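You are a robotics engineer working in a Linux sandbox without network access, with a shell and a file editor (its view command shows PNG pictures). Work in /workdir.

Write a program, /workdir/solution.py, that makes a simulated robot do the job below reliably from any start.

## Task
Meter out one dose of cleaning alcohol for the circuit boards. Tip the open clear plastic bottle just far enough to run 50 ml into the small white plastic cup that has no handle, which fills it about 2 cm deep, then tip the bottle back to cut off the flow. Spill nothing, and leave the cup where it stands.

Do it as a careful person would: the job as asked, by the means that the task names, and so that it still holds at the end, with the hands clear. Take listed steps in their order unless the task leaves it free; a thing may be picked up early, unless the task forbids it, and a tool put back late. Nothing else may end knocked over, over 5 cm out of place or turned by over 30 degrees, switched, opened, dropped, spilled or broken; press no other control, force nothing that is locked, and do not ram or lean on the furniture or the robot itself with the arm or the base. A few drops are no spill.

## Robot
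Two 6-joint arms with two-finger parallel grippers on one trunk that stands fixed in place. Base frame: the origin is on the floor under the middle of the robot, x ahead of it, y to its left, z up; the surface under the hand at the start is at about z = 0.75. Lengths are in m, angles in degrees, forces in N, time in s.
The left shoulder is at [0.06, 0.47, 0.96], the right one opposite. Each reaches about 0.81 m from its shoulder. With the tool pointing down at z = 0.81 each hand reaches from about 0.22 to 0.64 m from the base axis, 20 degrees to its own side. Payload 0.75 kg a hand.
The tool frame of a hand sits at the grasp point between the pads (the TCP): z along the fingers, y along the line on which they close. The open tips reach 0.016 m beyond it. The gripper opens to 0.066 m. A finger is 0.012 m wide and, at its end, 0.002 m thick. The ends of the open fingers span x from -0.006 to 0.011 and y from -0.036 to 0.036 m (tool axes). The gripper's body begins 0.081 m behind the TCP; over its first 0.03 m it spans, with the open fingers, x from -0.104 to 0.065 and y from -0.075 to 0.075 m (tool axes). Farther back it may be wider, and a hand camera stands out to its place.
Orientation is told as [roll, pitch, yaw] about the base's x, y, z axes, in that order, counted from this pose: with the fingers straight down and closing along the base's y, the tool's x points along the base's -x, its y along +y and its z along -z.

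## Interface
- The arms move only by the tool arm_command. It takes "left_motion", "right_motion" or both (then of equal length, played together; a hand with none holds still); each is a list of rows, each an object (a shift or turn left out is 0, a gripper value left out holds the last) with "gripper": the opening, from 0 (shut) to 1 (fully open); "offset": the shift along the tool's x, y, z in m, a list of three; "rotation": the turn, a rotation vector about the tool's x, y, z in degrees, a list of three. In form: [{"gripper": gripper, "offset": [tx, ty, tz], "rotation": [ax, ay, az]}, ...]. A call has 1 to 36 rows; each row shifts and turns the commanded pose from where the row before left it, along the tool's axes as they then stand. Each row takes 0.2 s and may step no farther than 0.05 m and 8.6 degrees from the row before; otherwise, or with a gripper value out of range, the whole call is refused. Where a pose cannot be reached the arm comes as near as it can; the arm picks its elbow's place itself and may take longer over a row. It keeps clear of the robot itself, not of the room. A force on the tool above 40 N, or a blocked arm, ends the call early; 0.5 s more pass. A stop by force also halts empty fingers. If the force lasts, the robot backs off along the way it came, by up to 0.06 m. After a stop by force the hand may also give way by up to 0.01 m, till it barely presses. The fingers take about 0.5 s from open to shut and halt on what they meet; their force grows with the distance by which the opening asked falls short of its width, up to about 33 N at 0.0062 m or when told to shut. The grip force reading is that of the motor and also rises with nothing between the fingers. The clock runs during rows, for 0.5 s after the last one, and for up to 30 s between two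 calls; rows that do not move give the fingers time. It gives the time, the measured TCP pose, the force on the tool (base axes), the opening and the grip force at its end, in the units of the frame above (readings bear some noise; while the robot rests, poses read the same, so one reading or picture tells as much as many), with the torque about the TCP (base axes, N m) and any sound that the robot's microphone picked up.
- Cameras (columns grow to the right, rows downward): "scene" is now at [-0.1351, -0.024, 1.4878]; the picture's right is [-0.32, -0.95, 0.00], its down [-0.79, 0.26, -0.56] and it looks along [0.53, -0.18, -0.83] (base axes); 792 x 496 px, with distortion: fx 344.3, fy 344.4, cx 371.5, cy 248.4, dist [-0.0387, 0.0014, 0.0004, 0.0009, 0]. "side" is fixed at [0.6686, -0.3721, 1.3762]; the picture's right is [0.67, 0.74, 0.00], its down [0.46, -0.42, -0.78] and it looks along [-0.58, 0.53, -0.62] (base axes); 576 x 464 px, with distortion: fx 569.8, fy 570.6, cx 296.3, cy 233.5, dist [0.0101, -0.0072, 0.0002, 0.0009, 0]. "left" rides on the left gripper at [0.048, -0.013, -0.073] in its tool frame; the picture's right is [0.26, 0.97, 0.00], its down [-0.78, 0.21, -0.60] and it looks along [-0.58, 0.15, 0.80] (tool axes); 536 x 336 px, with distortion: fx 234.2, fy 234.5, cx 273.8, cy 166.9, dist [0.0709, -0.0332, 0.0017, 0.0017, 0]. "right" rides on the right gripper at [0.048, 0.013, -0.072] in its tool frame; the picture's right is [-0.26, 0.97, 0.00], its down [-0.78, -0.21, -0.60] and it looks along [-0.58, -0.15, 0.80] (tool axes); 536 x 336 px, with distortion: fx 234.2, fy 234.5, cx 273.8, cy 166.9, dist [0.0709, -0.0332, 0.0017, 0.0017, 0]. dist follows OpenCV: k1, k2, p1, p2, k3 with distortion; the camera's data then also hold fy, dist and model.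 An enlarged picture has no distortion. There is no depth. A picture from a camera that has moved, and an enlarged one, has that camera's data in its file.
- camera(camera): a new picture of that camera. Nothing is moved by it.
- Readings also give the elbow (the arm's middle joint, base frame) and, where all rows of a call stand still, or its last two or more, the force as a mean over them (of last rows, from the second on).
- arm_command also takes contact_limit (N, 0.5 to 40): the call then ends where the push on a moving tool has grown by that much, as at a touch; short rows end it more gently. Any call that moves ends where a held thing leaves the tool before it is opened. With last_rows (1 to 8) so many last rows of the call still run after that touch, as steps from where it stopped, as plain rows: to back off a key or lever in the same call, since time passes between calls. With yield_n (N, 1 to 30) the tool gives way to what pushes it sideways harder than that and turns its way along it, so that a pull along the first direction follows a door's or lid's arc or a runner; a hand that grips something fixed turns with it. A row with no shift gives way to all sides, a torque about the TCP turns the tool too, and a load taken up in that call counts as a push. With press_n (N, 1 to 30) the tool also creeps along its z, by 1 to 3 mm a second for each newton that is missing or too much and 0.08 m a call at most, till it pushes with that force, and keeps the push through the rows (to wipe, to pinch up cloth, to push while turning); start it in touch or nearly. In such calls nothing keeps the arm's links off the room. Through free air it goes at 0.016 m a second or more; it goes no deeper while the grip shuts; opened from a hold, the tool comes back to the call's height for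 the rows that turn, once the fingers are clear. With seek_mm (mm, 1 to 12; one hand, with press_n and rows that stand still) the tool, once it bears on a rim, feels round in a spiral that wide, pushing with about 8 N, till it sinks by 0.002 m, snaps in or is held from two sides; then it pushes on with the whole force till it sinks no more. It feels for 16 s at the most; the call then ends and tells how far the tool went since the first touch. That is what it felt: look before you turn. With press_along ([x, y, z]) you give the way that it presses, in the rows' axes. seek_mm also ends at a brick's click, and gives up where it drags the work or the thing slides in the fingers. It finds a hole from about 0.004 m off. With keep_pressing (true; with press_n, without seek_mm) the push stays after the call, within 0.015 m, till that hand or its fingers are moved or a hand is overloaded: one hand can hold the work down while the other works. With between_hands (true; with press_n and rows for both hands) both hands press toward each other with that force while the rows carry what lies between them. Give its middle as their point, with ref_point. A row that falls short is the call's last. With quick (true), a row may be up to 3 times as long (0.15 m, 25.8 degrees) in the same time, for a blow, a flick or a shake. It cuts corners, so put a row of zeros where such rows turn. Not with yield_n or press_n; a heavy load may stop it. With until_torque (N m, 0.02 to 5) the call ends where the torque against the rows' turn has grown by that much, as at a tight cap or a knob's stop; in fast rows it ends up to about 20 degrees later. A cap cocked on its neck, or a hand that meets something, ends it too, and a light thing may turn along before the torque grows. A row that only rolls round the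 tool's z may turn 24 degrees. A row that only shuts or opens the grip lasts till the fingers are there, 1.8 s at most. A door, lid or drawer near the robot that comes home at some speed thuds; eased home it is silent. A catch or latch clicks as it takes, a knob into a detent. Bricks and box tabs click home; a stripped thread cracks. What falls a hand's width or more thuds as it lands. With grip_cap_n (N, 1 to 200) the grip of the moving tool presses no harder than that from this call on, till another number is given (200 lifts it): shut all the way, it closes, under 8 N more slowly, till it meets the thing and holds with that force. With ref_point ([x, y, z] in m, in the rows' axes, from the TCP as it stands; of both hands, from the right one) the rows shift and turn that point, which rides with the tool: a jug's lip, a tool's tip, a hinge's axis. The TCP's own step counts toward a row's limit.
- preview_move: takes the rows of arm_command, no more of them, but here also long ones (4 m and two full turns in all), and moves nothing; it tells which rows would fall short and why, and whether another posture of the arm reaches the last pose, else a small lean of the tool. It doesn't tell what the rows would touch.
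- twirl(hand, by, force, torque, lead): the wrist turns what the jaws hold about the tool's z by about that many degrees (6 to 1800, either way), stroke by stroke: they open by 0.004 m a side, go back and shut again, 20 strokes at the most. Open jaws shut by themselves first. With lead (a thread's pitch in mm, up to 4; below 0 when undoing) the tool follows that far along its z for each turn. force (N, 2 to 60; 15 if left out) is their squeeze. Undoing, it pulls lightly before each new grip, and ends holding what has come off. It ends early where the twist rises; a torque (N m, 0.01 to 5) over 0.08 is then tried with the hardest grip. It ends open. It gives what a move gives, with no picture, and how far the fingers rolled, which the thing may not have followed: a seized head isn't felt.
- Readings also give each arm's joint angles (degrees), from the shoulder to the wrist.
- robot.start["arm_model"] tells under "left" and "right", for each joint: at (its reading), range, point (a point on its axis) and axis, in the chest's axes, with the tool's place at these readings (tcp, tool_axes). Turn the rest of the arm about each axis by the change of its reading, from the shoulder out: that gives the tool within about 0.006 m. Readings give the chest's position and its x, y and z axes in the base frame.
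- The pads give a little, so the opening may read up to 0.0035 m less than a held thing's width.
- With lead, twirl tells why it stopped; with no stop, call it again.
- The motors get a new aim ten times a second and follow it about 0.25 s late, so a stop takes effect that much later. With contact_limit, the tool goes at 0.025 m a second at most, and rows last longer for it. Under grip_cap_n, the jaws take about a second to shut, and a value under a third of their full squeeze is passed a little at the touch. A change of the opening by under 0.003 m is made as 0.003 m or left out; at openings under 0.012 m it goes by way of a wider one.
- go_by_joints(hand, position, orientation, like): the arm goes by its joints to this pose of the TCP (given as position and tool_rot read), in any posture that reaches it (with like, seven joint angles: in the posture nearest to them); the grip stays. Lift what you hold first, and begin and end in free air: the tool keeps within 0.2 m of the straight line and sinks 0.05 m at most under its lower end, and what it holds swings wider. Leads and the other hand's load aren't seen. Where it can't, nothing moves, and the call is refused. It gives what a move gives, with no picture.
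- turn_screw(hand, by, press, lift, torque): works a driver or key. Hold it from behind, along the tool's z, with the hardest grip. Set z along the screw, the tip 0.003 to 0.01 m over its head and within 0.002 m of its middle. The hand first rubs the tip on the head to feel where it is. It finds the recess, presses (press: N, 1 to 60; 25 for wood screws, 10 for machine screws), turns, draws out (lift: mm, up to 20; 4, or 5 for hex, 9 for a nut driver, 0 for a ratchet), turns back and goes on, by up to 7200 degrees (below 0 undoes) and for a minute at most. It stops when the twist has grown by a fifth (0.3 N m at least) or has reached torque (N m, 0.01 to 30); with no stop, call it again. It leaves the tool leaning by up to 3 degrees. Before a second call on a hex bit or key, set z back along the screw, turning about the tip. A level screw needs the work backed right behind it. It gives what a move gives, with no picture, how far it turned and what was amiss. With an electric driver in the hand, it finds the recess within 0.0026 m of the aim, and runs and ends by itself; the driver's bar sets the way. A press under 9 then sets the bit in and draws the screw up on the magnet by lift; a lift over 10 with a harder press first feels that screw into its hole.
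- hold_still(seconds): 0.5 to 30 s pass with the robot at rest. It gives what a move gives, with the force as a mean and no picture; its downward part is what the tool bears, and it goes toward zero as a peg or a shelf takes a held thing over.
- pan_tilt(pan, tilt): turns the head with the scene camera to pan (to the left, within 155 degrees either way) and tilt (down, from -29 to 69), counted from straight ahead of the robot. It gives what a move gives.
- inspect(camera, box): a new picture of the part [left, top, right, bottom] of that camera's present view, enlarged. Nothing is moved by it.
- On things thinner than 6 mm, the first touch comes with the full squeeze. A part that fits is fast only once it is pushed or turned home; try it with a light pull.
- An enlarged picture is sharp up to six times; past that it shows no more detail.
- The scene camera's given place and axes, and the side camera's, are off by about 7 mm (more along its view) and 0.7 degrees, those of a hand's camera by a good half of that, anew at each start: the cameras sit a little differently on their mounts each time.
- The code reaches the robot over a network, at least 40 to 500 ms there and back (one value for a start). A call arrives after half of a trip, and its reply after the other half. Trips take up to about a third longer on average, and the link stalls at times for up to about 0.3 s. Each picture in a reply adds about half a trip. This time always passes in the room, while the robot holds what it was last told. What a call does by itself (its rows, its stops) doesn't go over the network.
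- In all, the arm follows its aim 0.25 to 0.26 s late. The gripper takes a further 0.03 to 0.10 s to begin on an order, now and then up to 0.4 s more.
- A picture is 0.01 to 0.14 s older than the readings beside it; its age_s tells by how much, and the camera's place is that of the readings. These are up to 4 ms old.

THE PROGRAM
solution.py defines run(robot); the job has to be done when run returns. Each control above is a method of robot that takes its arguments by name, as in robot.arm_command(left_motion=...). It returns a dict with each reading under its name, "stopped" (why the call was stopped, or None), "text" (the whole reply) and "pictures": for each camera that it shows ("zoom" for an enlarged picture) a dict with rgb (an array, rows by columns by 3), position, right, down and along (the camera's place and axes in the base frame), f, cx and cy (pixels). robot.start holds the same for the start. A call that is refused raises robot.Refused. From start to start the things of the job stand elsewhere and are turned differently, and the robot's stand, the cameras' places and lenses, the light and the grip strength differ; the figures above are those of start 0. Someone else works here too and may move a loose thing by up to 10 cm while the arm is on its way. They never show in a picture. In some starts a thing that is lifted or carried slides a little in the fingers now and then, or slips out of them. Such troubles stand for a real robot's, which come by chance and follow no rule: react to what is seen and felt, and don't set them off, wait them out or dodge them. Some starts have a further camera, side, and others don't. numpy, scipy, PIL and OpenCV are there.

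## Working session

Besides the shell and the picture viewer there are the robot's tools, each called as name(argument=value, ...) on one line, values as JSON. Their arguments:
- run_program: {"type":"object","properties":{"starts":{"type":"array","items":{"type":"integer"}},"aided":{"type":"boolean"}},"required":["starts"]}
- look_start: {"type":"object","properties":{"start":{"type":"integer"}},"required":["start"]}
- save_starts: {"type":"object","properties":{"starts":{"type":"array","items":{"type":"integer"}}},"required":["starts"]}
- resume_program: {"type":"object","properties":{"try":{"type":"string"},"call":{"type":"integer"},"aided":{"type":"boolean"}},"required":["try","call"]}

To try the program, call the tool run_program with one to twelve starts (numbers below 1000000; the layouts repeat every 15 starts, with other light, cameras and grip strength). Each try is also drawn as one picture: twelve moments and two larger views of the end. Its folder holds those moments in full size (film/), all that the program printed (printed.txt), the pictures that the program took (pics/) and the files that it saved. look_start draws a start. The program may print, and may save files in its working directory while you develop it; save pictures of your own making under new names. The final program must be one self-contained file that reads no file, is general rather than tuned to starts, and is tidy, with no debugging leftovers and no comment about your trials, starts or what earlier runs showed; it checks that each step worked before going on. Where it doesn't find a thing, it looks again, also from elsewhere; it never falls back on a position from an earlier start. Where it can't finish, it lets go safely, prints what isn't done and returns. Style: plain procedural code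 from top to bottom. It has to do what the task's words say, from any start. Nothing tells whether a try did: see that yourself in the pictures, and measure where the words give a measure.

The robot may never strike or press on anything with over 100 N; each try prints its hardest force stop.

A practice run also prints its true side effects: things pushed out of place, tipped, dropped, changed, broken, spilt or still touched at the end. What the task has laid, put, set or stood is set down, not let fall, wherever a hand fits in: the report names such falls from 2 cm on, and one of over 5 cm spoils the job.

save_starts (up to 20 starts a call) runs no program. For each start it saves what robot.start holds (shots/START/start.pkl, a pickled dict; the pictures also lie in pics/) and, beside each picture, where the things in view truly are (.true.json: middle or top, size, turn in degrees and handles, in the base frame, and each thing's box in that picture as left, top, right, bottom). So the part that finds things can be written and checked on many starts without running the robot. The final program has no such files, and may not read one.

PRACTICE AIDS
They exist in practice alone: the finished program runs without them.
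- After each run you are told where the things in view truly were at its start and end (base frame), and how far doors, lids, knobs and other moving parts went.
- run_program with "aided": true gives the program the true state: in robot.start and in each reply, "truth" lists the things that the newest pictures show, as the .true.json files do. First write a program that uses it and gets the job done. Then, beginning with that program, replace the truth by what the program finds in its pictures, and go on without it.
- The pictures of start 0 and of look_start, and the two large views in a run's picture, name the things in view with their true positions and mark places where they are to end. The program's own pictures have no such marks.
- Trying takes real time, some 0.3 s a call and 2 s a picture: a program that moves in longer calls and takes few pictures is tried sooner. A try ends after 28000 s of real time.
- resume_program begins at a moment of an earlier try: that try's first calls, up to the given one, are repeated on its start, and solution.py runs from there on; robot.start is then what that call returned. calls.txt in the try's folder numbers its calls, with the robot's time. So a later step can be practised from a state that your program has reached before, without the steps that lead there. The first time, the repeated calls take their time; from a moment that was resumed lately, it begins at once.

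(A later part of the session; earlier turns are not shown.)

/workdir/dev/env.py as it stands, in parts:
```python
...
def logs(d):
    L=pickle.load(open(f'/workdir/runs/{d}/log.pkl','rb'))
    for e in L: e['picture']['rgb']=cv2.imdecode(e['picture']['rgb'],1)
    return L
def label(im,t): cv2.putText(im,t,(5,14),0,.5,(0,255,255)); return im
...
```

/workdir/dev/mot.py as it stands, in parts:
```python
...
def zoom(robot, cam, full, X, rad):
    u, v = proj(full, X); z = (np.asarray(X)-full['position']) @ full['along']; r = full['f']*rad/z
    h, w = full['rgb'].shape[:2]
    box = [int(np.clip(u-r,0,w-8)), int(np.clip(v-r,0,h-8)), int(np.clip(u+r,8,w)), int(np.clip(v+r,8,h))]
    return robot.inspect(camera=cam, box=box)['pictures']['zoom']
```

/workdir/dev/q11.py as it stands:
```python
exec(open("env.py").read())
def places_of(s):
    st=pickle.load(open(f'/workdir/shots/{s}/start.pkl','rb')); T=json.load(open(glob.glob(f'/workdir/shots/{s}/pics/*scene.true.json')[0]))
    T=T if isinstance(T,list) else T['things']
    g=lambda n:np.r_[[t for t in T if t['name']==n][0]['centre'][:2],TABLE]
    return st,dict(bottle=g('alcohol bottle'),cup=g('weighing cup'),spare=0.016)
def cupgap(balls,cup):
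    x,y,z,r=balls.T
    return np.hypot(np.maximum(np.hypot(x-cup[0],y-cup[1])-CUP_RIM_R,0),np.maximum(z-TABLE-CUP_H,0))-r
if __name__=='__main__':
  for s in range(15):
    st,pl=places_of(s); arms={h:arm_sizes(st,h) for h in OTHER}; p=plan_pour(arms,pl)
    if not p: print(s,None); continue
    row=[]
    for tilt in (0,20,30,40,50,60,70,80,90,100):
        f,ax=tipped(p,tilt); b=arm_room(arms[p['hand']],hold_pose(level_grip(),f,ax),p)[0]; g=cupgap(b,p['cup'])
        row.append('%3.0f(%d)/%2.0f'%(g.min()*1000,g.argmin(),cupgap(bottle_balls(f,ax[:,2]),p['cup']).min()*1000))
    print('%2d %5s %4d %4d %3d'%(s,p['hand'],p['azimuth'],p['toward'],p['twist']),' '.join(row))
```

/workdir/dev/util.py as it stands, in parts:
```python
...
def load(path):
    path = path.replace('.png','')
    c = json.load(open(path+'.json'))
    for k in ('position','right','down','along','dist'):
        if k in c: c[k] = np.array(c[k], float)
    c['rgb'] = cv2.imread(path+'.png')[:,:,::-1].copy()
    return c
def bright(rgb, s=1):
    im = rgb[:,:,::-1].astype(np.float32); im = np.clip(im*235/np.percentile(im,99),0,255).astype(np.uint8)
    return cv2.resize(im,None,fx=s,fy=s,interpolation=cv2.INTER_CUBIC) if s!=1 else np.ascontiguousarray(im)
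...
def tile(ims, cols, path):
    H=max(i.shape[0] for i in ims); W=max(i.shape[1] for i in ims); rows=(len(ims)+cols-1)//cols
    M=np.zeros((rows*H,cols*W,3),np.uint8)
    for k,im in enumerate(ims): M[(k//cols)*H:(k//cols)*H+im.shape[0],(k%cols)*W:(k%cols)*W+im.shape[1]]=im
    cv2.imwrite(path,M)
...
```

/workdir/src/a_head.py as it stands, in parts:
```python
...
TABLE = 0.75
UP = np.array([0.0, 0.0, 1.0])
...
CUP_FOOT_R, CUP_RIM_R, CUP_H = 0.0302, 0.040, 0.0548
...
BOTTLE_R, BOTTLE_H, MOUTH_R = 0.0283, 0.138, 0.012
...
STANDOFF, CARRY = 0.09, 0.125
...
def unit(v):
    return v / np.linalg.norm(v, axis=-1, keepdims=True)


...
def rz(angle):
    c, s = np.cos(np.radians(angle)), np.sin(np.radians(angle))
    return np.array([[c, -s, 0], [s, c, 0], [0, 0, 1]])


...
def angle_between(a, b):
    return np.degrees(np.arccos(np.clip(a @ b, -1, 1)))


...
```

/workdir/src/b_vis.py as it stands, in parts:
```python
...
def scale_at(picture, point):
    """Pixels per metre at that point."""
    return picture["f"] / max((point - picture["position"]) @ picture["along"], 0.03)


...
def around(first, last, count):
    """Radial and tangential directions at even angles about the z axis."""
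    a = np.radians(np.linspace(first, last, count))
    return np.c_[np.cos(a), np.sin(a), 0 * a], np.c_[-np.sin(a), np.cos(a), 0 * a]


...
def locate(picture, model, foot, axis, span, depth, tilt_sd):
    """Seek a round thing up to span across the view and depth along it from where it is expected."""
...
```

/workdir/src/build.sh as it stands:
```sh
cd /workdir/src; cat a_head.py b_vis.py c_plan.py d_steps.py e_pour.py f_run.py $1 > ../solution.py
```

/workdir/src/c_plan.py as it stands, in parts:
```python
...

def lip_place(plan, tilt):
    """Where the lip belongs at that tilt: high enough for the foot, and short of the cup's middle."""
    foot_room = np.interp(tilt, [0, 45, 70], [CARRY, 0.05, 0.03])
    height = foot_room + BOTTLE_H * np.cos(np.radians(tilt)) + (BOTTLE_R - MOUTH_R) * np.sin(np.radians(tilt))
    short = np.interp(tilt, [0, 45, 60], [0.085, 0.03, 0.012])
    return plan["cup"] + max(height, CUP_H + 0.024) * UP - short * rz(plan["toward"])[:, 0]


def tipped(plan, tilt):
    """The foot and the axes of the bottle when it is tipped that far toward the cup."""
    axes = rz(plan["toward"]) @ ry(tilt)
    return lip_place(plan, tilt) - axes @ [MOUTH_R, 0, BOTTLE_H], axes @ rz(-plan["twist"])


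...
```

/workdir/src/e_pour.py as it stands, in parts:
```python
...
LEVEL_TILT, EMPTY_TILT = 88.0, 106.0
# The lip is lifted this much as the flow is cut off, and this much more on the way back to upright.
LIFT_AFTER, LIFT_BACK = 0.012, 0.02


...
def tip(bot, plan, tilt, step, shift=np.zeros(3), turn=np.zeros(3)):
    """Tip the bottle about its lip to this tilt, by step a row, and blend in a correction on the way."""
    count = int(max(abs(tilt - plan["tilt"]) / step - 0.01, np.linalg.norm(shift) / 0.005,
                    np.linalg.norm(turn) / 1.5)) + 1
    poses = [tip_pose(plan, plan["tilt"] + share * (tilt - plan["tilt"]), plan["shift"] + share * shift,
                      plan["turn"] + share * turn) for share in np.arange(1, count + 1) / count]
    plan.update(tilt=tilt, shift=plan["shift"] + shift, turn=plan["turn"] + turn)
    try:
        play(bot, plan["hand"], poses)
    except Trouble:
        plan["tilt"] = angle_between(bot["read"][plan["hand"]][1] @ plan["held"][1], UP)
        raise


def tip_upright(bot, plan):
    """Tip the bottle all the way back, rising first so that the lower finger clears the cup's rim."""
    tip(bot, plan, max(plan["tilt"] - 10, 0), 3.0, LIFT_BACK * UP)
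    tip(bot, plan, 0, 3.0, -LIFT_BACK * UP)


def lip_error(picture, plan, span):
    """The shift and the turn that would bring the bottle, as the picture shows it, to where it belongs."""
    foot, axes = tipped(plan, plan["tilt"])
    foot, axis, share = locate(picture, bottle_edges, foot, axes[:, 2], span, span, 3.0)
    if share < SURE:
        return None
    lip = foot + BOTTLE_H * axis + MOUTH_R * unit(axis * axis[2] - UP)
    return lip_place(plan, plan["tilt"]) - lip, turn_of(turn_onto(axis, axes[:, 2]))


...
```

```bash
cd /workdir/dev; cat > q14.py <<'E'
exec(open("env.py").read())
np.set_printoptions(precision=1)
PROF=np.array([[0,.0283],[.087,.0283],[.095,.026],[.105,.019],[.114,.013],[.138,.012]])
def clear(foot,axis,cup):
    rim=cup+CUP_H*UP+CUP_RIM_R*around(0,360,120)[0]; d=rim-foot; z=d@axis; r=np.linalg.norm(d-z[:,None]*axis,axis=1)
    zz=np.linspace(0,.138,70); rr=np.interp(zz,*PROF.T)
    return (np.hypot(z[:,None]-zz,r[:,None]-rr).min(1)*np.sign(r-np.interp(z,*PROF.T,left=0,right=0))).min()
for d in sorted(glob.glob('/workdir/runs/*/log.pkl')):
    run=d.split('/')[3]
    if run[:3] < (sys.argv[1] if sys.argv[1:] else '019'): continue
    L=[e for e in logs(run) if 'toward' in e['plan']]
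    if not L: continue
    L=[e for e in L if scale_at(e['picture'],e['plan']['cup'])<4000 and e['plan']['tilt']>65]
    if not L: continue
    t=np.array([e['plan']['tilt'] for e in L]); k=np.nonzero(np.diff(t)<-8)[0]
    if not len(k): continue
    out=[]
    for e in (L[int(np.argmin(abs(t[:k[0]]-76)))],L[k[0]],L[k[0]+1]):
        p=e['plan']; f,ax=tipped(p,p['tilt']); ft,a,s=locate(e['picture'],bottle_edges,f,ax[:,2],0.024,0.024,3.0)
        lip=ft+BOTTLE_H*a+MOUTH_R*unit(a*a[2]-UP)
        out.append('%.0f/%.0f %s c%3.0f (%.2f)'%(p['tilt'],angle_between(a,UP),(lip-lip_place(p,p['tilt']))@rz(p['toward'])*1000,clear(ft,a,p['cup'])*1000,s))
    print('%-14s L%2d %5s %4d %3d'%(run,int(run[9:])%15,p['hand'],p['toward'],p['twist']),' | '.join(out))
E
python3 q14.py 017
```

```text
017_start30    L 0 right  105  60 76/76 [-0.9 -2.4 -1.2] c  8 (0.74) | 95/96 [-1.4 -2.1 -2.5] c 19 (0.67) | 80/83 [ -1.9   2.3 -10.2] c  6 (0.82)
017_start32    L 2  left  -90  30 76/76 [ 2.3 -1.3  0. ] c  7 (0.85) | 95/95 [ 1.4 -1.3 -1.4] c 18 (0.81) | 80/82 [ 1.6 -4.  -2. ] c  9 (0.85)
017_start34    L 4  left  -30  30 76/76 [ 0.7 -4.1  1.2] c  8 (0.68) | 96/96 [-0.4 -2.7 -0.4] c 21 (0.58) | 81/83 [-2.5 -2.3 -2.3] c 12 (0.70)
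017_start36    L 6  left  -75  45 76/76 [ 3.2 -2.3  0.5] c  6 (0.84) | 95/95 [ 4.2 -3.3 -0.5] c 17 (0.78) | 80/82 [ 2.1 -4.4 -0.4] c 10 (0.84)
017_start38    L 8  left  -75  30 76/76 [ 1.6 -2.3  0.5] c  7 (0.86) | 94/94 [ 2.6 -2.2  0.4] c 18 (0.75) | 79/81 [ 0.5 -3.7  3.8] c 13 (0.84)
017_start39    L 9 right  135  30 76/76 [-0.7  0.7 -0.5] c  8 (0.80) | 92/93 [-1.7 -0.4 -2.2] c 18 (0.52) | 77/78 [  0.6   2.9 -12. ] c  1 (0.69)
017_start41    L11 right  120  30 76/76 [-1.7 -0.8  0.4] c 10 (0.86) | 91/91 [-0.2 -1.4  1.2] c 19 (0.75) | 76/77 [ 1.   2.2 -9.9] c  2 (0.81)
018_start32    L 2  left  -90  30 76/76 [ 3.  -0.1  0. ] c  6 (0.85) | 95/95 [ 2.9 -1.5 -1.1] c 18 (0.76) | 80/82 [ 3.1 -4.7 -0.4] c  9 (0.84)
018_start33    L 3  left  -30  30 76/76 [ 0.6 -4.   1.9] c  9 (0.75) | 93/94 [-1.6 -2.1 -0.4] c 20 (0.71) | 78/81 [-2.6 -3.6 -3. ] c 10 (0.70)
018_start42    L12  left  -45  30 76/76 [ 1.3 -1.2  0.5] c  7 (0.76) | 96/96 [ 1.3 -0.8 -0.4] c 19 (0.69) | 81/83 [-0.3 -3.1 -1.7] c 11 (0.68)
018_start44    L14  left  -30  30 76/76 [ 0.8 -1.5  1.4] c  9 (0.76) | 93/94 [2.  2.3 1.8] c 20 (0.65) | 78/81 [ 0.1  2.6 -2.7] c  9 (0.68)
019_start100   L10  left  -45  30 76/75 [-0.   2.5 -2.1] c  6 (0.84) | 92/92 [ 0.1  1.7 -2.9] c 16 (0.76) | 77/80 [-2.8 -1.9 -7.2] c  7 (0.86)
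019_start103   L13 right  135  30 76/76 [-2.2 -0.1 -0.1] c  9 (0.78) | 95/94 [-0.5 -3.8  1.8] c 21 (0.67) | 80/80 [ 1.1  1.6 -4.6] c  6 (0.69)
019_start106   L 1  left  -30  45 76/76 [ 3.3 -1.1  1. ] c  6 (0.76) | 96/96 [3.5 0.5 0.3] c 20 (0.62) | 81/83 [ 2.   1.7 -2.1] c 10 (0.72)
019_start109   L 4  left  -30  30 76/74 [1.4 1.5 1.5] c  7 (0.80) | 92/90 [ 1.   2.4 -1.3] c 15 (0.77) | 78/79 [-1.4  1.3 -5.1] c  7 (0.80)
019_start110   L 5 right  135  30 76/75 [ 1.8 -0.4  0.4] c  6 (0.74) | 95/95 [ 1.  -2.1 -0.5] c 19 (0.72) | 80/81 [ 1.8  0.5 -3.8] c  7 (0.69)
019_start112   L 7 right  -30 -60 76/76 [ 1.8  0.4 -3.9] c  4 (0.80) | 95/95 [0.3 1.2 3.6] c 23 (0.74) | 80/81 [ 2.4 -0.2 -6.5] c  5 (0.78)
022_start0     L 0 right  105  60 76/77 [ 0.4 -2.7  0.2] c  8 (0.83) | 93/93 [-0.1 -4.  -0.8] c 18 (0.72) | 78/81 [-0.9 -0.2 -8.5] c  5 (0.83)
022_start1     L 1  left  -45  30 76/75 [ 1.2 -0.9  0.1] c  7 (0.70) | 96/95 [ 2.5 -0.4 -1.3] c 18 (0.69) | 81/83 [-0.5 -1.7 -4.6] c  9 (0.76)
022_start2     L 2 right  150  45 76/75 [-1.4  3.2 -1.4] c  8 (0.71) | 92/91 [0.3 0.5 0.2] c 17 (0.66) | 77/75 [-2.   1.7 -0.8] c  8 (0.56)
022_start3     L 3  left  -30  30 76/76 [ 0.1 -4.  -0.1] c  8 (0.76) | 94/94 [-0.7 -3.9  1.1] c 21 (0.71) | 79/81 [-2.1 -3.8 -3.3] c 11 (0.75)
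022_start4     L 4  left  -30  30 76/76 [-0.5 -3.2  0.5] c  9 (0.70) | 92/92 [ 1.4 -2.7 -0.7] c 17 (0.71) | 77/79 [-1.6 -3.5 -3.2] c  9 (0.69)
022_start8     L 8  left  -75  30 76/76 [-1.5 -1.6  1.1] c 10 (0.82) | 94/94 [-2.2 -0.8 -0.5] c 20 (0.68) | 79/81 [-2.1 -3.3  3.4] c 15 (0.82)
022_start9     L 9  left  -90  30 76/76 [ 1.8 -2.4 -0.9] c  6 (0.85) | 93/93 [ 0.7 -0.6 -2. ] c 17 (0.68) | 78/80 [ 0.2 -1.9 -1.1] c  9 (0.82)
023_start11    L11 right   90  60 76/76 [-1.4 -1.8 -0.5] c  9 (0.78) | 93/93 [-1.3 -1.6  0.4] c 20 (0.88) | 78/80 [-1.9  1.2 -7.6] c  6 (0.77)
023_start2     L 2  left  -90  30 76/76 [ 2.   0.5 -1. ] c  6 (0.79) | 92/92 [ 2.4 -1.9 -0.6] c 16 (0.82) | 77/79 [ 1.8 -3.3 -0.2] c  8 (0.78)
023_start4     L 4  left  -30  30 76/76 [ 0.3 -4.8  0.4] c  8 (0.73) | 92/92 [ 0.1 -2.4 -1.9] c 16 (0.67) | 77/79 [-2.5 -3.6 -1.9] c 10 (0.70)
023_start6     L 6 right  120  30 76/76 [ 0.7 -1.7  0.2] c  8 (0.73) | 92/93 [ 0.1 -2.2 -3. ] c 16 (0.61) | 77/79 [ -1.8   4.8 -13.1] c  2 (0.72)
024_start2     L 2  left  -90  30 76/76 [ 2.8 -2.2  1.6] c  7 (0.79) | 91/91 [ 3.7 -3.2 -0.5] c 15 (0.75) | 76/78 [ 1.3 -3.4 -1.1] c  8 (0.80)
032_start6006  L 6  left  -90  30 76/76 [ 0.3 -1.1 -0.9] c  7 (0.86) | 94/93 [ 1.7 -0.5 -3.1] c 15 (0.70) | 79/80 [-0.1 -3.3 -2.8] c  8 (0.75)
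032_start6007  L 7 right  -30 -60 76/76 [ 1.3 -1.5 -3.8] c  5 (0.79) | 93/93 [ 1.3 -0.6 -3.3] c 15 (0.71) | 78/79 [  0.9  -2.7 -12.2] c  1 (0.82)
032_start6011  L11 right  135  45 76/76 [-1.8 -2.6  3.3] c 12 (0.80) | 91/91 [-2.2 -1.5  2. ] c 20 (0.76) | 76/76 [ 0.2  1.  -3.6] c  6 (0.79)
```

```bash
cd /workdir/src; python3 - <<'E'
s=open('c_plan.py').read()
old=s[s.index('def lip_place'):s.index('def tipped')]
new='''def lip_place(plan, tilt):
    """Where the lip belongs at that tilt: short of the cup's middle, with the foot and the shoulder high enough."""
    foot_room = np.interp(tilt, [0, 45, 70], [CARRY, 0.05, 0.03])
    for_foot = foot_room + BOTTLE_H * np.cos(np.radians(tilt)) + (BOTTLE_R - MOUTH_R) * np.sin(np.radians(tilt))
    for_shoulder = CUP_H + np.interp(tilt, [60, 75, 92], [0.06, 0.038, 0.024])
    short = np.interp(tilt, [0, 45, 60], [0.085, 0.03, 0.012])
    return plan["cup"] + max(for_foot, for_shoulder) * UP - short * rz(plan["toward"])[:, 0]


'''
open('c_plan.py','w').write(s.replace(old,new))
s=open('e_pour.py').read()
s=s.replace('''# The lip is lifted this much as the flow is cut off, and this much more on the way back to upright.
LIFT_AFTER, LIFT_BACK = 0.012, 0.02
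''','''# The hand sinks as its joints reverse, so it is sent this much higher as the flow is cut off.
LIFT_AFTER = 0.018
''')
s=s[:s.index('def tip_upright')]+s[s.index('def lip_error'):]
open('e_pour.py','w').write(s)
s=open('f_run.py').read()
s=s.replace('''                tip_upright(bot, plan)
''','''                tip(bot, plan, 0, 3.0)
''')
open('f_run.py','w').write(s)
E
cd ../dev; python3 - <<'E'
exec(open("q14.py").read().split('for d in sorted')[0])
p=dict(cup=np.array([.4,0,TABLE]),toward=0,twist=0)
for t in (40,50,55,58,62,65,68,72,76,80,84,88,92,96,100):
    f,ax=tipped(p,t); print(t,'lip %.0f clear %.0f'%((lip_place(p,t)[2]-TABLE)*1000,clear(f,ax[:,2],p['cup'])*1000))
E
python3 q11.py
```

```text
40 lip 175 clear 58
50 lip 147 clear 44
55 lip 135 clear 36
58 lip 127 clear 31
62 lip 116 clear 24
65 lip 107 clear 20
68 lip 103 clear 19
72 lip 97 clear 18
76 lip 92 clear 17
80 lip 89 clear 17
84 lip 85 clear 18
88 lip 82 clear 18
92 lip 79 clear 18
96 lip 79 clear 21
100 lip 79 clear 23
 0 right   20  105  60 116(0)/74  81(0)/66  62(0)/62  43(0)/56  29(0)/44  20(0)/25  27(0)/18  34(0)/17  33(6)/18  27(6)/23
 1  left  -90  -45  30 121(0)/74  92(0)/66  76(0)/62  59(0)/56  45(0)/44  35(0)/25  37(0)/18  42(0)/17  45(0)/18  46(6)/23
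 2  left  -70  -90  30 121(0)/74  92(0)/66  76(0)/62  59(0)/56  45(0)/44  35(0)/25  37(0)/18  42(0)/17  45(0)/18  46(6)/23
 3  left  -80  -30  30 121(0)/74  92(0)/66  76(0)/62  59(0)/56  45(0)/44  35(0)/25  37(0)/18  42(0)/17  45(0)/18  46(6)/23
 4  left  -70  -30  30 121(0)/74  92(0)/66  76(0)/62  59(0)/56  45(0)/44  35(0)/25  37(0)/18  42(0)/17  45(0)/18  46(6)/23
 5 right   60  135  30 121(0)/74  92(0)/66  76(0)/62  59(0)/56  45(0)/44  35(0)/25  37(0)/18  42(0)/17  45(0)/18  46(6)/23
 6  left -110  -75  30 121(0)/74  92(0)/66  76(0)/62  59(0)/56  45(0)/44  35(0)/25  37(0)/18  42(0)/17  45(0)/18  46(6)/23
 7 right   10  -30 -60 116(1)/74  81(1)/66  62(1)/62  43(1)/56  29(1)/44  20(1)/25  27(1)/18  34(1)/17  33(6)/18  27(6)/23
 8  left  -90  -75  30 121(0)/74  92(0)/66  76(0)/62  59(0)/56  45(0)/44  35(0)/25  37(0)/18  42(0)/17  45(0)/18  46(6)/23
 9 right   70  150  30 121(0)/74  92(0)/66  76(0)/62  59(0)/56  45(0)/44  35(0)/25  37(0)/18  42(0)/17  45(0)/18  46(6)/23
10 None
11 right   70  120  30 121(0)/74  92(0)/66  76(0)/62  59(0)/56  45(0)/44  35(0)/25  37(0)/18  42(0)/17  45(0)/18  46(6)/23
12  left  -70  -45  30 121(0)/74  92(0)/66  76(0)/62  59(0)/56  45(0)/44  35(0)/25  37(0)/18  42(0)/17  45(0)/18  46(6)/23
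13 right   60  135  30 121(0)/74  92(0)/66  76(0)/62  59(0)/56  45(0)/44  35(0)/25  37(0)/18  42(0)/17  45(0)/18  46(6)/23
14  left  -90  -15  45 118(0)/74  86(0)/66  68(0)/62  50(0)/56  37(0)/44  27(0)/25  31(0)/18  37(0)/17  41(0)/18  37(6)/23
```

```bash
cd /workdir/src; sed -i 's/^LIFT_AFTER = 0.018/LIFT_AFTER = 0.028/; s|np.linalg.norm(shift) / 0.005,|np.linalg.norm(shift) / 0.01,|' e_pour.py; grep -n "LIFT_AFTER\|/ 0.01," e_pour.py; sh build.sh dbg.py
```

```text
57:LIFT_AFTER = 0.028
111:    count = int(max(abs(tilt - plan["tilt"]) / step - 0.01, np.linalg.norm(shift) / 0.01,
207:            tip(bot, plan, plan["tilt"] + 6, 2.0, -LIFT_AFTER * UP)
210:        tip(bot, plan, plan["tilt"] - 15, 5.0, LIFT_AFTER * UP)
```

run_program(starts=[6007,6011,39,30,6])

```text
start 6007: the program ran to its end; ended at 168 s after 169 calls; force stops 0; side effects: none; picture: runs/035_start6007/film.png
truly, at the start (base frame, m): alcohol bottle middle [0.487, -0.14, 0.819], turned 160.0 degrees; weighing cup middle [0.46, 0.114, 0.778], turned 61.0 degrees; rechargeable cell middle [0.617, 0.123, 0.761], turned -106.0 degrees; rechargeable cell middle [0.624, 0.147, 0.761], turned -100.0 degrees; rechargeable cell middle [0.625, 0.177, 0.761], turned -104.0 degrees; cell tray middle [0.626, 0.162, 0.755], turned -101.0 degrees; test button middle [0.627, 0.011, 0.769], slid to -0.0 (shut 0.0, open 0.003); rechargeable cell middle [0.637, 0.2, 0.761], turned -97.0 degrees; cell tester middle [0.632, 0.032, 0.764], turned -81.0 degrees; sponge middle [0.595, -0.73, 0.766]; pliers middle [0.6, 0.325, 0.758], turned -76.0 degrees; brass wool pot middle [0.595, -0.61, 0.768], turned -90.0 degrees; cell charger middle [0.625, -0.085, 0.764], turned -95.0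 degrees; soldering station switch middle [0.697, -0.703, 0.833], turned to -0.0 degrees (shut 0.0, open 40.0)
truly, at the end (base frame, m): alcohol bottle middle [0.49, -0.143, 0.819], turned 168.0 degrees; weighing cup middle [0.46, 0.114, 0.778], turned 61.0 degrees; lid middle [0.45, -0.25, 0.758], turned -90.0 degrees; wide clear box lid middle [0.425, 0.681, 0.928], turned -89.0 degrees; pliers middle [0.6, 0.325, 0.758], turned -76.0 degrees; circuit board middle [0.605, -0.345, 0.762], turned -86.0 degrees; keypad double zero key middle [0.594, 0.452, 0.77], slid to -0.0 (shut 0.0, open 0.003); wide clear box middle [0.424, 0.681, 0.85], turned -89.0 degrees; keypad dot key middle [0.594, 0.471, 0.77], slid to -0.0 (shut 0.0, open 0.003); keypad zero key middle [0.593, 0.5, 0.77], slid to -0.0 (shut 0.0, open 0.003); keypad ok key middle [0.613, 0.453, 0.77], slid to -0.0 (shut 0.0, open 0.003); keypad three key middle [0.613, 0.472, 0.77], slid to -0.0 (shut 0.0, open 0.003); keypad two key middle [0.613, 0.491, 0.77], slid to -0.0 (shut 0.0, open 0.003); forward arrow key middle [0.593, 0.533, 0.77], slid to -0.0 (shut 0.0, open 0.003)
truly, parts that move: test button slides from 0 (shut) to 3 (open) mm: -0 at the start, -0 to -0 on the way, -0 at the end; soldering station switch turns from 0 (shut) to 40 (open) degrees: -0 at the start, -0 to -0 on the way, -0 at the end; keypad double zero key slides from 0 (shut) to 3 (open) mm: -0 at the start, -0 to -0 on the way, -0 at the end; keypad dot key slides from 0 (shut) to 3 (open) mm: -0 at the start, -0 to -0 on the way, -0 at the end; keypad zero key slides from 0 (shut) to 3 (open) mm: -0 at the start, -0 to -0 on the way, -0 at the end; keypad ok key slides from 0 (shut) to 3 (open) mm: -0 at the start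, -0 to -0 on the way, -0 at the end; keypad three key slides from 0 (shut) to 3 (open) mm: -0 at the start, -0 to -0 on the way, -0 at the end; keypad two key slides from 0 (shut) to 3 (open) mm: -0 at the start, -0 to -0 on the way, -0 at the end
Done: the cup holds about 50 ml, and the bottle stands in its place.

start 6011: the program ran to its end; ended at 129 s after 155 calls; force stops 0; side effects: none; picture: runs/035_start6011/film.png
truly, at the start (base frame, m): alcohol bottle middle [0.451, -0.111, 0.819], turned -171.0 degrees; weighing cup middle [0.408, 0.027, 0.778], turned 112.0 degrees; lid middle [0.4, -0.25, 0.758], turned -90.0 degrees; rechargeable cell middle [0.567, 0.123, 0.761], turned -106.0 degrees; test button middle [0.577, 0.011, 0.769], slid to -0.0 (shut 0.0, open 0.003); rechargeable cell middle [0.574, 0.147, 0.761], turned -100.0 degrees; cell tester middle [0.582, 0.032, 0.764], turned -81.0 degrees; rechargeable cell middle [0.575, 0.176, 0.761], turned -104.0 degrees; cell tray middle [0.576, 0.161, 0.755], turned -101.0 degrees; rechargeable cell middle [0.587, 0.199, 0.761], turned -97.0 degrees; cell charger middle [0.575, -0.085, 0.764], turned -95.0 degrees; steel dish middle [0.582, -0.22, 0.766], turned -90.0 degrees; charger switch middle [0.61, -0.122, 0.774], turned to -0.0 degrees (shut 0.0, open 40.0); pliers middle [0.55, 0.325, 0.758], turned -76.0 degrees; circuit board middle [0.555, -0.345, 0.762], turned -86.0 degrees; mug middle [0.66, 0.3, 0.797], turned -50.0 degrees
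truly, at the end (base frame, m): alcohol bottle middle [0.455, -0.11, 0.819], turned -172.0 degrees; weighing cup middle [0.408, 0.027, 0.778], turned 112.0 degrees; lid middle [0.4, -0.25, 0.758], turned -90.0 degrees; wide clear box lid middle [0.375, 0.681, 0.928], turned -89.0 degrees; pliers middle [0.55, 0.325, 0.758], turned -76.0 degrees; circuit board middle [0.555, -0.345, 0.762], turned -86.0 degrees; keypad double zero key middle [0.544, 0.452, 0.77], slid to -0.0 (shut 0.0, open 0.003); keypad dot key middle [0.544, 0.471, 0.77], slid to -0.0 (shut 0.0, open 0.003); keypad ok key middle [0.563, 0.453, 0.77], slid to -0.0 (shut 0.0, open 0.003); keypad zero key middle [0.544, 0.5, 0.77], slid to -0.0 (shut 0.0, open 0.003); keypad three key middle [0.563, 0.472, 0.77], slid to -0.0 (shut 0.0, open 0.003); keypad two key middle [0.563, 0.491, 0.77], slid to -0.0 (shut 0.0, open 0.003); wide clear box middle [0.375, 0.681, 0.85], turned -89.0 degrees; keypad equals key middle [0.582, 0.453, 0.77], slid to -0.0 (shut 0.0, open 0.003); forward arrow key middle [0.543, 0.533, 0.77], slid to -0.0 (shut 0.0, open 0.003); keypad one key middle [0.562, 0.51, 0.77], slid to -0.0 (shut 0.0, open 0.003)
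truly, parts that move: test button slides from 0 (shut) to 3 (open) mm: -0 at the start, -0 to -0 on the way, -0 at the end; charger switch turns from 0 (shut) to 40 (open) degrees: -0 at the start, -0 to -0 on the way, -0 at the end; keypad double zero key slides from 0 (shut) to 3 (open) mm: -0 at the start, -0 to -0 on the way, -0 at the end; keypad dot key slides from 0 (shut) to 3 (open) mm: -0 at the start, -0 to -0 on the way, -0 at the end; keypad ok key slides from 0 (shut) to 3 (open) mm: -0 at the start, -0 to -0 on the way, -0 at the end; keypad zero key slides from 0 (shut) to 3 (open) mm: -0 at the start, -0 to -0 on the way, -0 at the end; keypad three key slides from 0 (shut) to 3 (open) mm: -0 at the start, -0 to -0 on the way, -0 at the end; keypad two key slides from 0 (shut) to 3 (open) mm: -0 at the start, -0 to -0 on the way, -0 at the end
Done: the cup holds about 52 ml, and the bottle stands in its place.

start 39: the program ran to its end; ended at 155 s after 155 calls; force stops 0; side effects: none; picture: runs/035_start39/film.png
truly, at the start (base frame, m): alcohol bottle middle [0.391, -0.042, 0.819], turned 171.0 degrees; weighing cup middle [0.278, 0.11, 0.778], turned -57.0 degrees; rechargeable cell middle [0.567, 0.173, 0.761], turned -106.0 degrees; rechargeable cell middle [0.574, 0.197, 0.761], turned -100.0 degrees; rechargeable cell middle [0.575, 0.226, 0.761], turned -104.0 degrees; cell tray middle [0.576, 0.211, 0.755], turned -101.0 degrees; lid middle [0.4, -0.2, 0.758], turned -90.0 degrees; rechargeable cell middle [0.587, 0.249, 0.761], turned -97.0 degrees; pliers middle [0.55, 0.375, 0.758], turned -76.0 degrees; test button middle [0.577, 0.061, 0.769], slid to -0.0 (shut 0.0, open 0.003); cell tester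 middle [0.582, 0.082, 0.764], turned -81.0 degrees; mug middle [0.66, 0.35, 0.797], turned -50.0 degrees; cell charger middle [0.575, -0.035, 0.764], turned -95.0 degrees; keypad double zero key middle [0.544, 0.502, 0.77], slid to -0.0 (shut 0.0, open 0.003); keypad ok key middle [0.563, 0.503, 0.77], slid to -0.0 (shut 0.0, open 0.003); keypad dot key middle [0.544, 0.521, 0.77], slid to -0.0 (shut 0.0, open 0.003)
truly, at the end (base frame, m): alcohol bottle middle [0.393, -0.04, 0.819], turned 171.0 degrees; weighing cup middle [0.278, 0.11, 0.778], turned -57.0 degrees; lid middle [0.4, -0.2, 0.758], turned -90.0 degrees; pliers middle [0.55, 0.375, 0.758], turned -76.0 degrees; circuit board middle [0.555, -0.295, 0.762], turned -86.0 degrees; wide clear box lid middle [0.375, 0.731, 0.928], turned -89.0 degrees; keypad double zero key middle [0.544, 0.502, 0.77], slid to -0.0 (shut 0.0, open 0.003); keypad dot key middle [0.544, 0.521, 0.77], slid to -0.0 (shut 0.0, open 0.003); keypad ok key middle [0.563, 0.503, 0.77], slid to -0.0 (shut 0.0, open 0.003); keypad three key middle [0.563, 0.522, 0.77], slid to -0.0 (shut 0.0, open 0.003); keypad zero key middle [0.544, 0.55, 0.77], slid to -0.0 (shut 0.0, open 0.003); rechargeable cell middle [0.575, 0.226, 0.761], turned -104.0 degrees; rechargeable cell middle [0.587, 0.249, 0.761], turned -97.0 degrees; brass wool pot middle [0.545, -0.56, 0.768], turned -90.0 degrees; keypad equals key middle [0.582, 0.503, 0.77], slid to -0.0 (shut 0.0, open 0.003); rechargeable cell middle [0.574, 0.197, 0.761], turned -100.0 degrees
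truly, parts that move: test button slides from 0 (shut) to 3 (open) mm: -0 at the start, -0 to -0 on the way, -0 at the end; keypad double zero key slides from 0 (shut) to 3 (open) mm: -0 at the start, -0 to -0 on the way, -0 at the end; keypad ok key slides from 0 (shut) to 3 (open) mm: -0 at the start, -0 to -0 on the way, -0 at the end; keypad dot key slides from 0 (shut) to 3 (open) mm: -0 at the start, -0 to -0 on the way, -0 at the end; keypad three key slides from 0 (shut) to 3 (open) mm: -0 at the start, -0 to -0 on the way, -0 at the end; keypad zero key slides from 0 (shut) to 3 (open) mm: -0 at the start, -0 to -0 on the way, -0 at the end; keypad equals key slides from 0 (shut) to 3 (open) mm: -0 at the start, -0 to -0 on the way, -0 at the end; keypad two key slides from 0 (shut) to 3 (open) mm: -0 at the start, -0 to -0 on the way, -0 at the end
Done: the cup holds about 50 ml, and the bottle stands in its place.

start 30: the program ran to its end; ended at 178 s after 169 calls; force stops 0; side effects: none; picture: runs/035_start30/film.png
truly, at the start (base frame, m): alcohol bottle middle [0.4, -0.102, 0.819], turned 129.0 degrees; weighing cup middle [0.35, 0.078, 0.778], turned 63.0 degrees; lid middle [0.4, -0.3, 0.758], turned -90.0 degrees; tester bay spring contact middle [0.542, -0.006, 0.772], slid to -0.0 (shut 0.0, open 0.002); rechargeable cell middle [0.567, 0.073, 0.761], turned -106.0 degrees; rechargeable cell middle [0.574, 0.097, 0.761], turned -100.0 degrees; rechargeable cell middle [0.575, 0.127, 0.761], turned -104.0 degrees; cell tray middle [0.576, 0.112, 0.755], turned -101.0 degrees; test button middle [0.577, -0.039, 0.769], slid to -0.0 (shut 0.0, open 0.003); cell charger middle [0.575, -0.135, 0.764], turned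 -95.0 degrees; rechargeable cell middle [0.587, 0.15, 0.761], turned -97.0 degrees; cell tester middle [0.582, -0.018, 0.764], turned -81.0 degrees
truly, at the end (base frame, m): alcohol bottle middle [0.4, -0.106, 0.819], turned 130.0 degrees; weighing cup middle [0.35, 0.078, 0.778], turned 63.0 degrees; wide clear box lid middle [0.375, 0.631, 0.928], turned -89.0 degrees; lid middle [0.4, -0.3, 0.758], turned -90.0 degrees; wide clear box middle [0.374, 0.631, 0.85], turned -89.0 degrees; keypad double zero key middle [0.544, 0.402, 0.77], slid to -0.0 (shut 0.0, open 0.003); keypad dot key middle [0.544, 0.421, 0.77], slid to -0.0 (shut 0.0, open 0.003); keypad zero key middle [0.543, 0.45, 0.77], slid to -0.0 (shut 0.0, open 0.003); circuit board middle [0.555, -0.395, 0.762], turned -86.0 degrees; pliers middle [0.55, 0.275, 0.758], turned -76.0 degrees; keypad ok key middle [0.563, 0.403, 0.77], slid to -0.0 (shut 0.0, open 0.003); keypad three key middle [0.563, 0.422, 0.77], slid to -0.0 (shut 0.0, open 0.003); forward arrow key middle [0.543, 0.483, 0.77], slid to -0.0 (shut 0.0, open 0.003); keypad two key middle [0.563, 0.441, 0.77], slid to -0.0 (shut 0.0, open 0.003); keypad one key middle [0.562, 0.46, 0.77], slid to -0.0 (shut 0.0, open 0.003); down arrow key middle [0.543, 0.502, 0.77], slid to -0.0 (shut 0.0, open 0.003)
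truly, parts that move: tester bay spring contact slides from 0 (shut) to 2 (open) mm: -0 at the start, -0 to -0 on the way, -0 at the end; test button slides from 0 (shut) to 3 (open) mm: -0 at the start, -0 to -0 on the way, -0 at the end; keypad double zero key slides from 0 (shut) to 3 (open) mm: -0 at the start, -0 to -0 on the way, -0 at the end; keypad dot key slides from 0 (shut) to 3 (open) mm: -0 at the start, -0 to -0 on the way, -0 at the end; keypad zero key slides from 0 (shut) to 3 (open) mm: -0 at the start, -0 to -0 on the way, -0 at the end; keypad ok key slides from 0 (shut) to 3 (open) mm: -0 at the start, -0 to -0 on the way, -0 at the end; keypad three key slides from 0 (shut) to 3 (open) mm: -0 at the start, -0 to -0 on the way, -0 at the end; forward arrow key slides from 0 (shut) to 3 (open) mm: -0 at the start, -0 to -0 on the way, -0 at the end
Done: the cup holds about 51 ml, and the bottle stands in its place.

start 6: the program ran to its end; ended at 132 s after 147 calls; force stops 0; side effects: none; picture: runs/035_start6/film.png
truly, at the start (base frame, m): alcohol bottle middle [0.241, -0.202, 0.819], turned 147.0 degrees; weighing cup middle [0.283, 0.118, 0.778], turned -143.0 degrees; lid middle [0.35, -0.3, 0.758], turned -90.0 degrees; rechargeable cell middle [0.517, 0.073, 0.761], turned -106.0 degrees; rechargeable cell middle [0.524, 0.097, 0.761], turned -100.0 degrees; rechargeable cell middle [0.525, 0.127, 0.761], turned -104.0 degrees; cell tray middle [0.526, 0.112, 0.755], turned -101.0 degrees; rechargeable cell middle [0.537, 0.15, 0.761], turned -97.0 degrees; test button middle [0.527, -0.039, 0.769], slid to -0.0 (shut 0.0, open 0.003); cell charger middle [0.525, -0.135, 0.764], turned -95.0 degrees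; cell tester middle [0.532, -0.018, 0.764], turned -81.0 degrees; charger switch middle [0.56, -0.172, 0.774], turned to -0.0 degrees (shut 0.0, open 40.0); steel dish middle [0.532, -0.27, 0.766], turned -90.0 degrees; pliers middle [0.5, 0.275, 0.758], turned -76.0 degrees
truly, at the end (base frame, m): alcohol bottle middle [0.244, -0.199, 0.819], turned 147.0 degrees; weighing cup middle [0.283, 0.118, 0.778], turned -143.0 degrees; wide clear box lid middle [0.325, 0.631, 0.928], turned -89.0 degrees; lid middle [0.35, -0.3, 0.758], turned -90.0 degrees; keypad double zero key middle [0.494, 0.402, 0.77], slid to -0.0 (shut 0.0, open 0.003); keypad dot key middle [0.494, 0.421, 0.77], slid to -0.0 (shut 0.0, open 0.003); circuit board middle [0.505, -0.395, 0.762], turned -86.0 degrees; keypad zero key middle [0.493, 0.45, 0.77], slid to -0.0 (shut 0.0, open 0.003); keypad ok key middle [0.513, 0.403, 0.77], slid to -0.0 (shut 0.0, open 0.003); pliers middle [0.5, 0.275, 0.758], turned -76.0 degrees; keypad three key middle [0.513, 0.422, 0.77], slid to -0.0 (shut 0.0, open 0.003); keypad two key middle [0.513, 0.441, 0.77], slid to -0.0 (shut 0.0, open 0.003); wide clear box middle [0.324, 0.631, 0.85], turned -89.0 degrees; forward arrow key middle [0.493, 0.483, 0.77], slid to -0.0 (shut 0.0, open 0.003); keypad one key middle [0.512, 0.46, 0.77], slid to -0.0 (shut 0.0, open 0.003); keypad equals key middle [0.532, 0.403, 0.77], slid to -0.0 (shut 0.0, open 0.003)
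truly, parts that move: test button slides from 0 (shut) to 3 (open) mm: -0 at the start, -0 to -0 on the way, -0 at the end; charger switch turns from 0 (shut) to 40 (open) degrees: -0 at the start, -0 to -0 on the way, -0 at the end; keypad double zero key slides from 0 (shut) to 3 (open) mm: -0 at the start, -0 to -0 on the way, -0 at the end; keypad dot key slides from 0 (shut) to 3 (open) mm: -0 at the start, -0 to -0 on the way, -0 at the end; keypad zero key slides from 0 (shut) to 3 (open) mm: -0 at the start, -0 to -0 on the way, -0 at the end; keypad ok key slides from 0 (shut) to 3 (open) mm: -0 at the start, -0 to -0 on the way, -0 at the end; keypad three key slides from 0 (shut) to 3 (open) mm: -0 at the start, -0 to -0 on the way, -0 at the end; keypad two key slides from 0 (shut) to 3 (open) mm: -0 at the start, -0 to -0 on the way, -0 at the end
Done: the cup holds about 52 ml, and the bottle stands in its place.
```

```bash
cd /workdir/dev; python3 q14.py 035; python3 - <<'E'
exec(open("env.py").read())
ims=[]
for run in ('035_start6007','035_start6011','035_start39','035_start30','035_start6'):
    L=[e for e in logs(run) if 'toward' in e['plan'] and e['plan']['tilt']>65]
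    W=[e for e in L if 'level' not in e]; t=np.array([e['plan']['tilt'] for e in W]); k=np.nonzero(np.diff(t)<-8)[0][0]
    for e in (W[k-8],W[k-5],W[k],W[-1],L[-1]):
        ims.append(label(cv2.resize(bright(e['picture']['rgb']),(380,238)),'%s tilt %.0f'%(run[9:],e['plan']['tilt'])))
tile(ims,5,'/tmp/m.png')
E
for r in 6007 6011 39 30 6; do grep LEVEL ../runs/035_start$r/log.txt | tail -11 | awk '{printf "%s:%s ", $5,$9}'; echo; done
```

```text
035_start30    L 0 right  105  60 76/77 [-0.1 -2.5 -1.9] c 16 (0.83) | 95/96 [ 0.3 -1.1 -0.7] c 20 (0.66) | 80/83 [0.6 2.7 7.6] c 25 (0.82)
035_start39    L 9 right  135  30 76/76 [-1.6  0.9 -3.3] c 16 (0.78) | 92/93 [-1.5  1.3 -4.1] c 16 (0.66) | 77/79 [1.1 2.8 3.4] c 20 (0.78)
035_start6     L 6 right  120  30 76/76 [-0.  -3.7  1.3] c 18 (0.83) | 93/93 [ 0.1 -2.7 -0.2] c 19 (0.66) | 78/80 [-0.4  1.8  2.7] c 21 (0.84)
035_start6007  L 7 right  -30 -60 76/76 [ 1.8 -1.9 -1.9] c 14 (0.76) | 93/94 [ 2.9 -2.3 -3.5] c 15 (0.64) | 78/79 [ 2.1 -1.4 -0.3] c 16 (0.71)
035_start6011  L11 right  120  30 76/76 [-2.9 -0.1 -0.2] c 19 (0.81) | 91/91 [-1.6 -1.   1. ] c 20 (0.79) | 76/77 [-0.6  2.9  6.5] c 24 (0.78)
87.00:0.0 88.00:0.0 89.00:13.1 90.00:16.9 91.00:24.0 91.85:31.4 92.39:38.4 92.65:39.8 92.90:44.1 93.15:45.5 78.15:49.9 
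84.00:0.0 85.00:0.0 86.00:0.0 87.00:11.9 88.00:17.6 89.00:22.1 89.93:37.0 90.24:41.2 90.49:43.3 90.74:46.2 75.74:52.1 
87.00:0.0 88.00:8.2 89.00:16.9 90.00:24.7 90.82:30.7 91.39:37.0 91.71:41.2 91.96:42.6 92.21:44.1 92.46:45.5 77.46:49.9 
91.00:14.4 92.00:23.4 92.87:30.1 93.47:40.5 93.72:38.4 93.97:39.1 94.22:40.5 94.47:43.3 94.72:44.1 94.97:50.6 79.97:51.4 
86.00:0.0 87.00:0.0 88.00:10.0 89.00:17.6 90.00:20.8 90.98:30.1 91.58:34.2 92.01:41.9 92.26:44.1 92.51:45.5 77.51:52.1 
```

View /tmp/m.png

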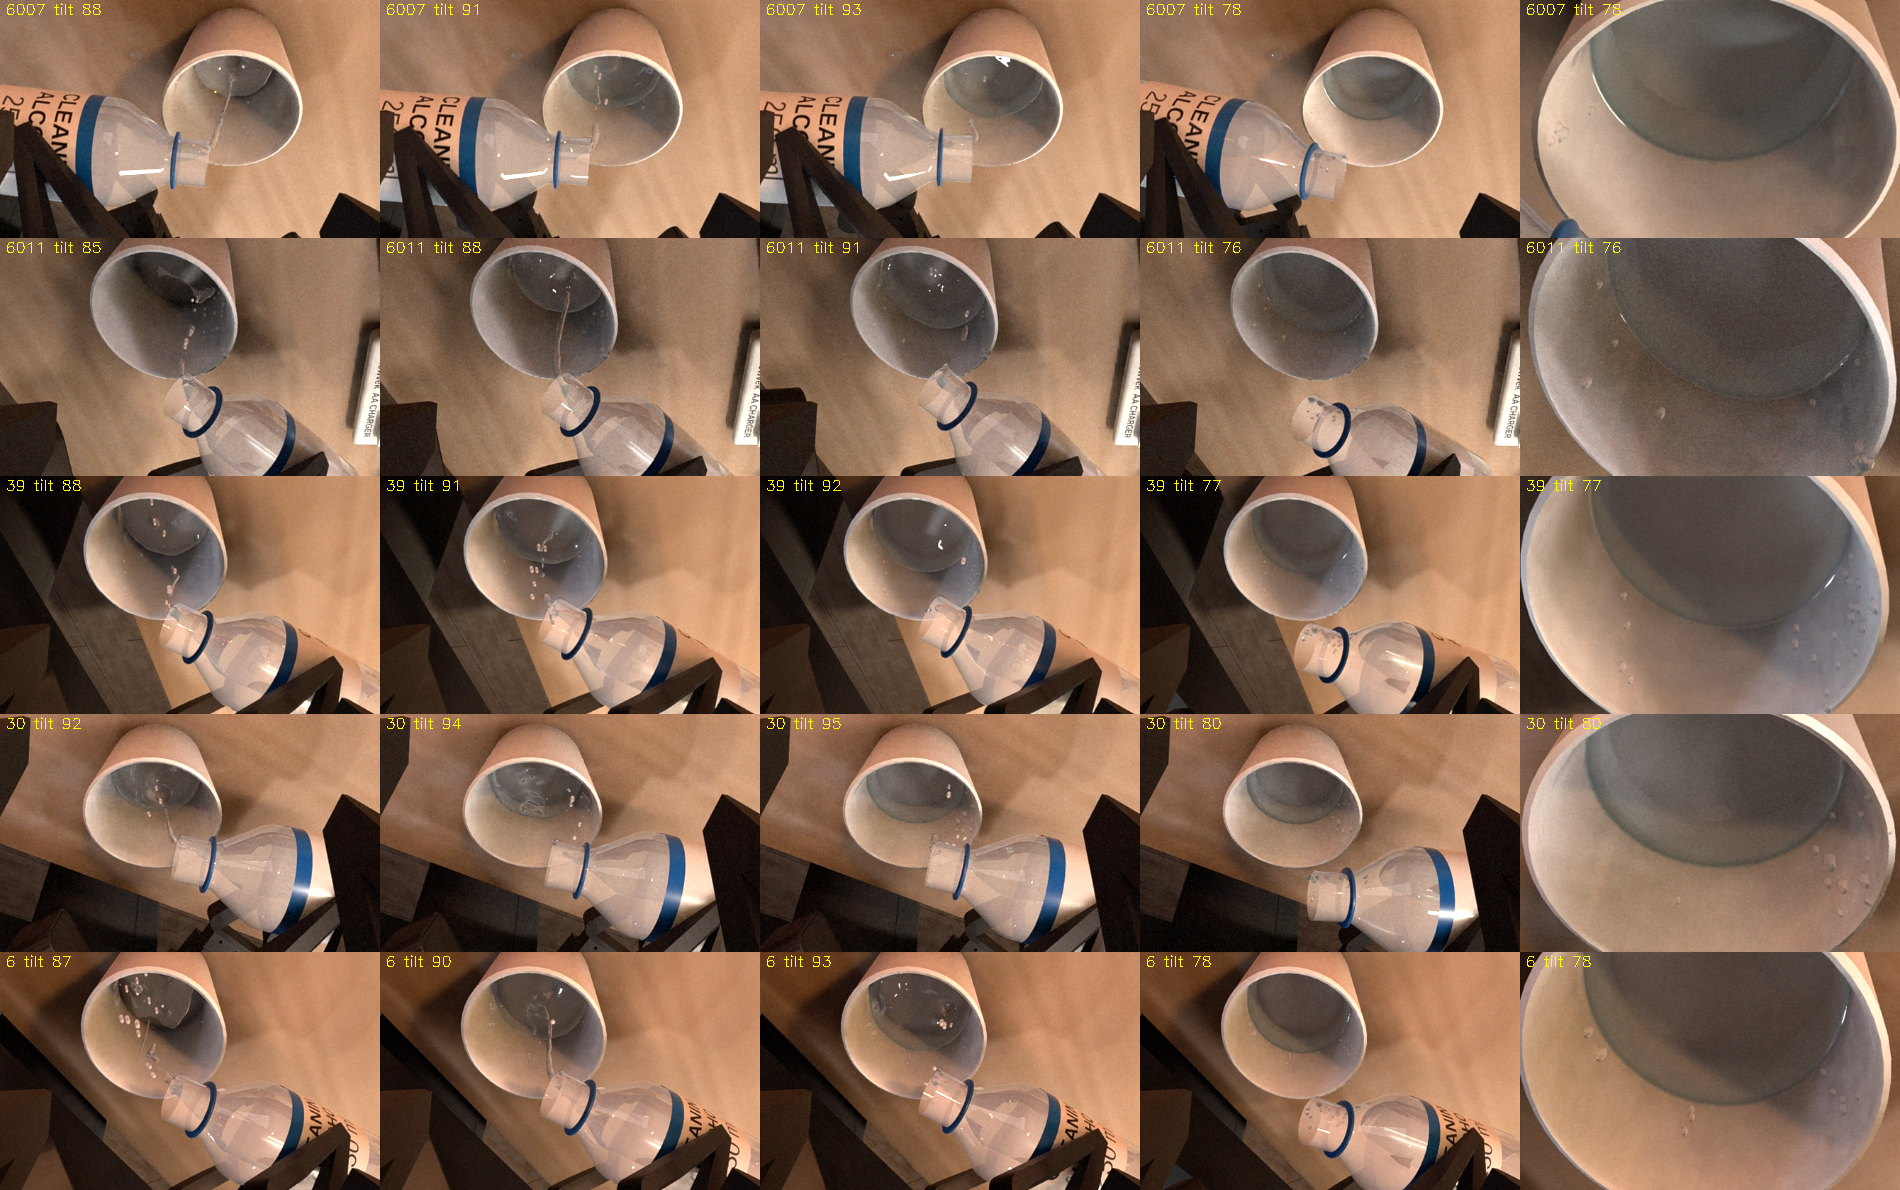

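```bash
cd /workdir/dev; cat > q15.py <<'E'
exec(open("env.py").read())
ims=[]
for run in sys.argv[1:]:
    fs=sorted(f[:-5] for f in glob.glob(f'/workdir/runs/{run}/pics/*zoom.json') if 'true' not in f)
    S=[f for f in fs if json.load(open(f+'.json'))['position'][2]>1.4]
    a=load(S[-1]); h,w=a['rgb'].shape[:2]
    ims.append(label(bright(a['rgb'][h//2-170:h//2+200,w//2-230:w//2+230]),run))
tile(ims,4,'/tmp/m.png')
E
python3 q15.py 035_start6007 035_start6011 035_start39 035_start30 030_start6007 032_start6011 017_start39 017_start30 035_start6 030_start6005 030_start6013 030_start6002
```

```text
(no output)
```

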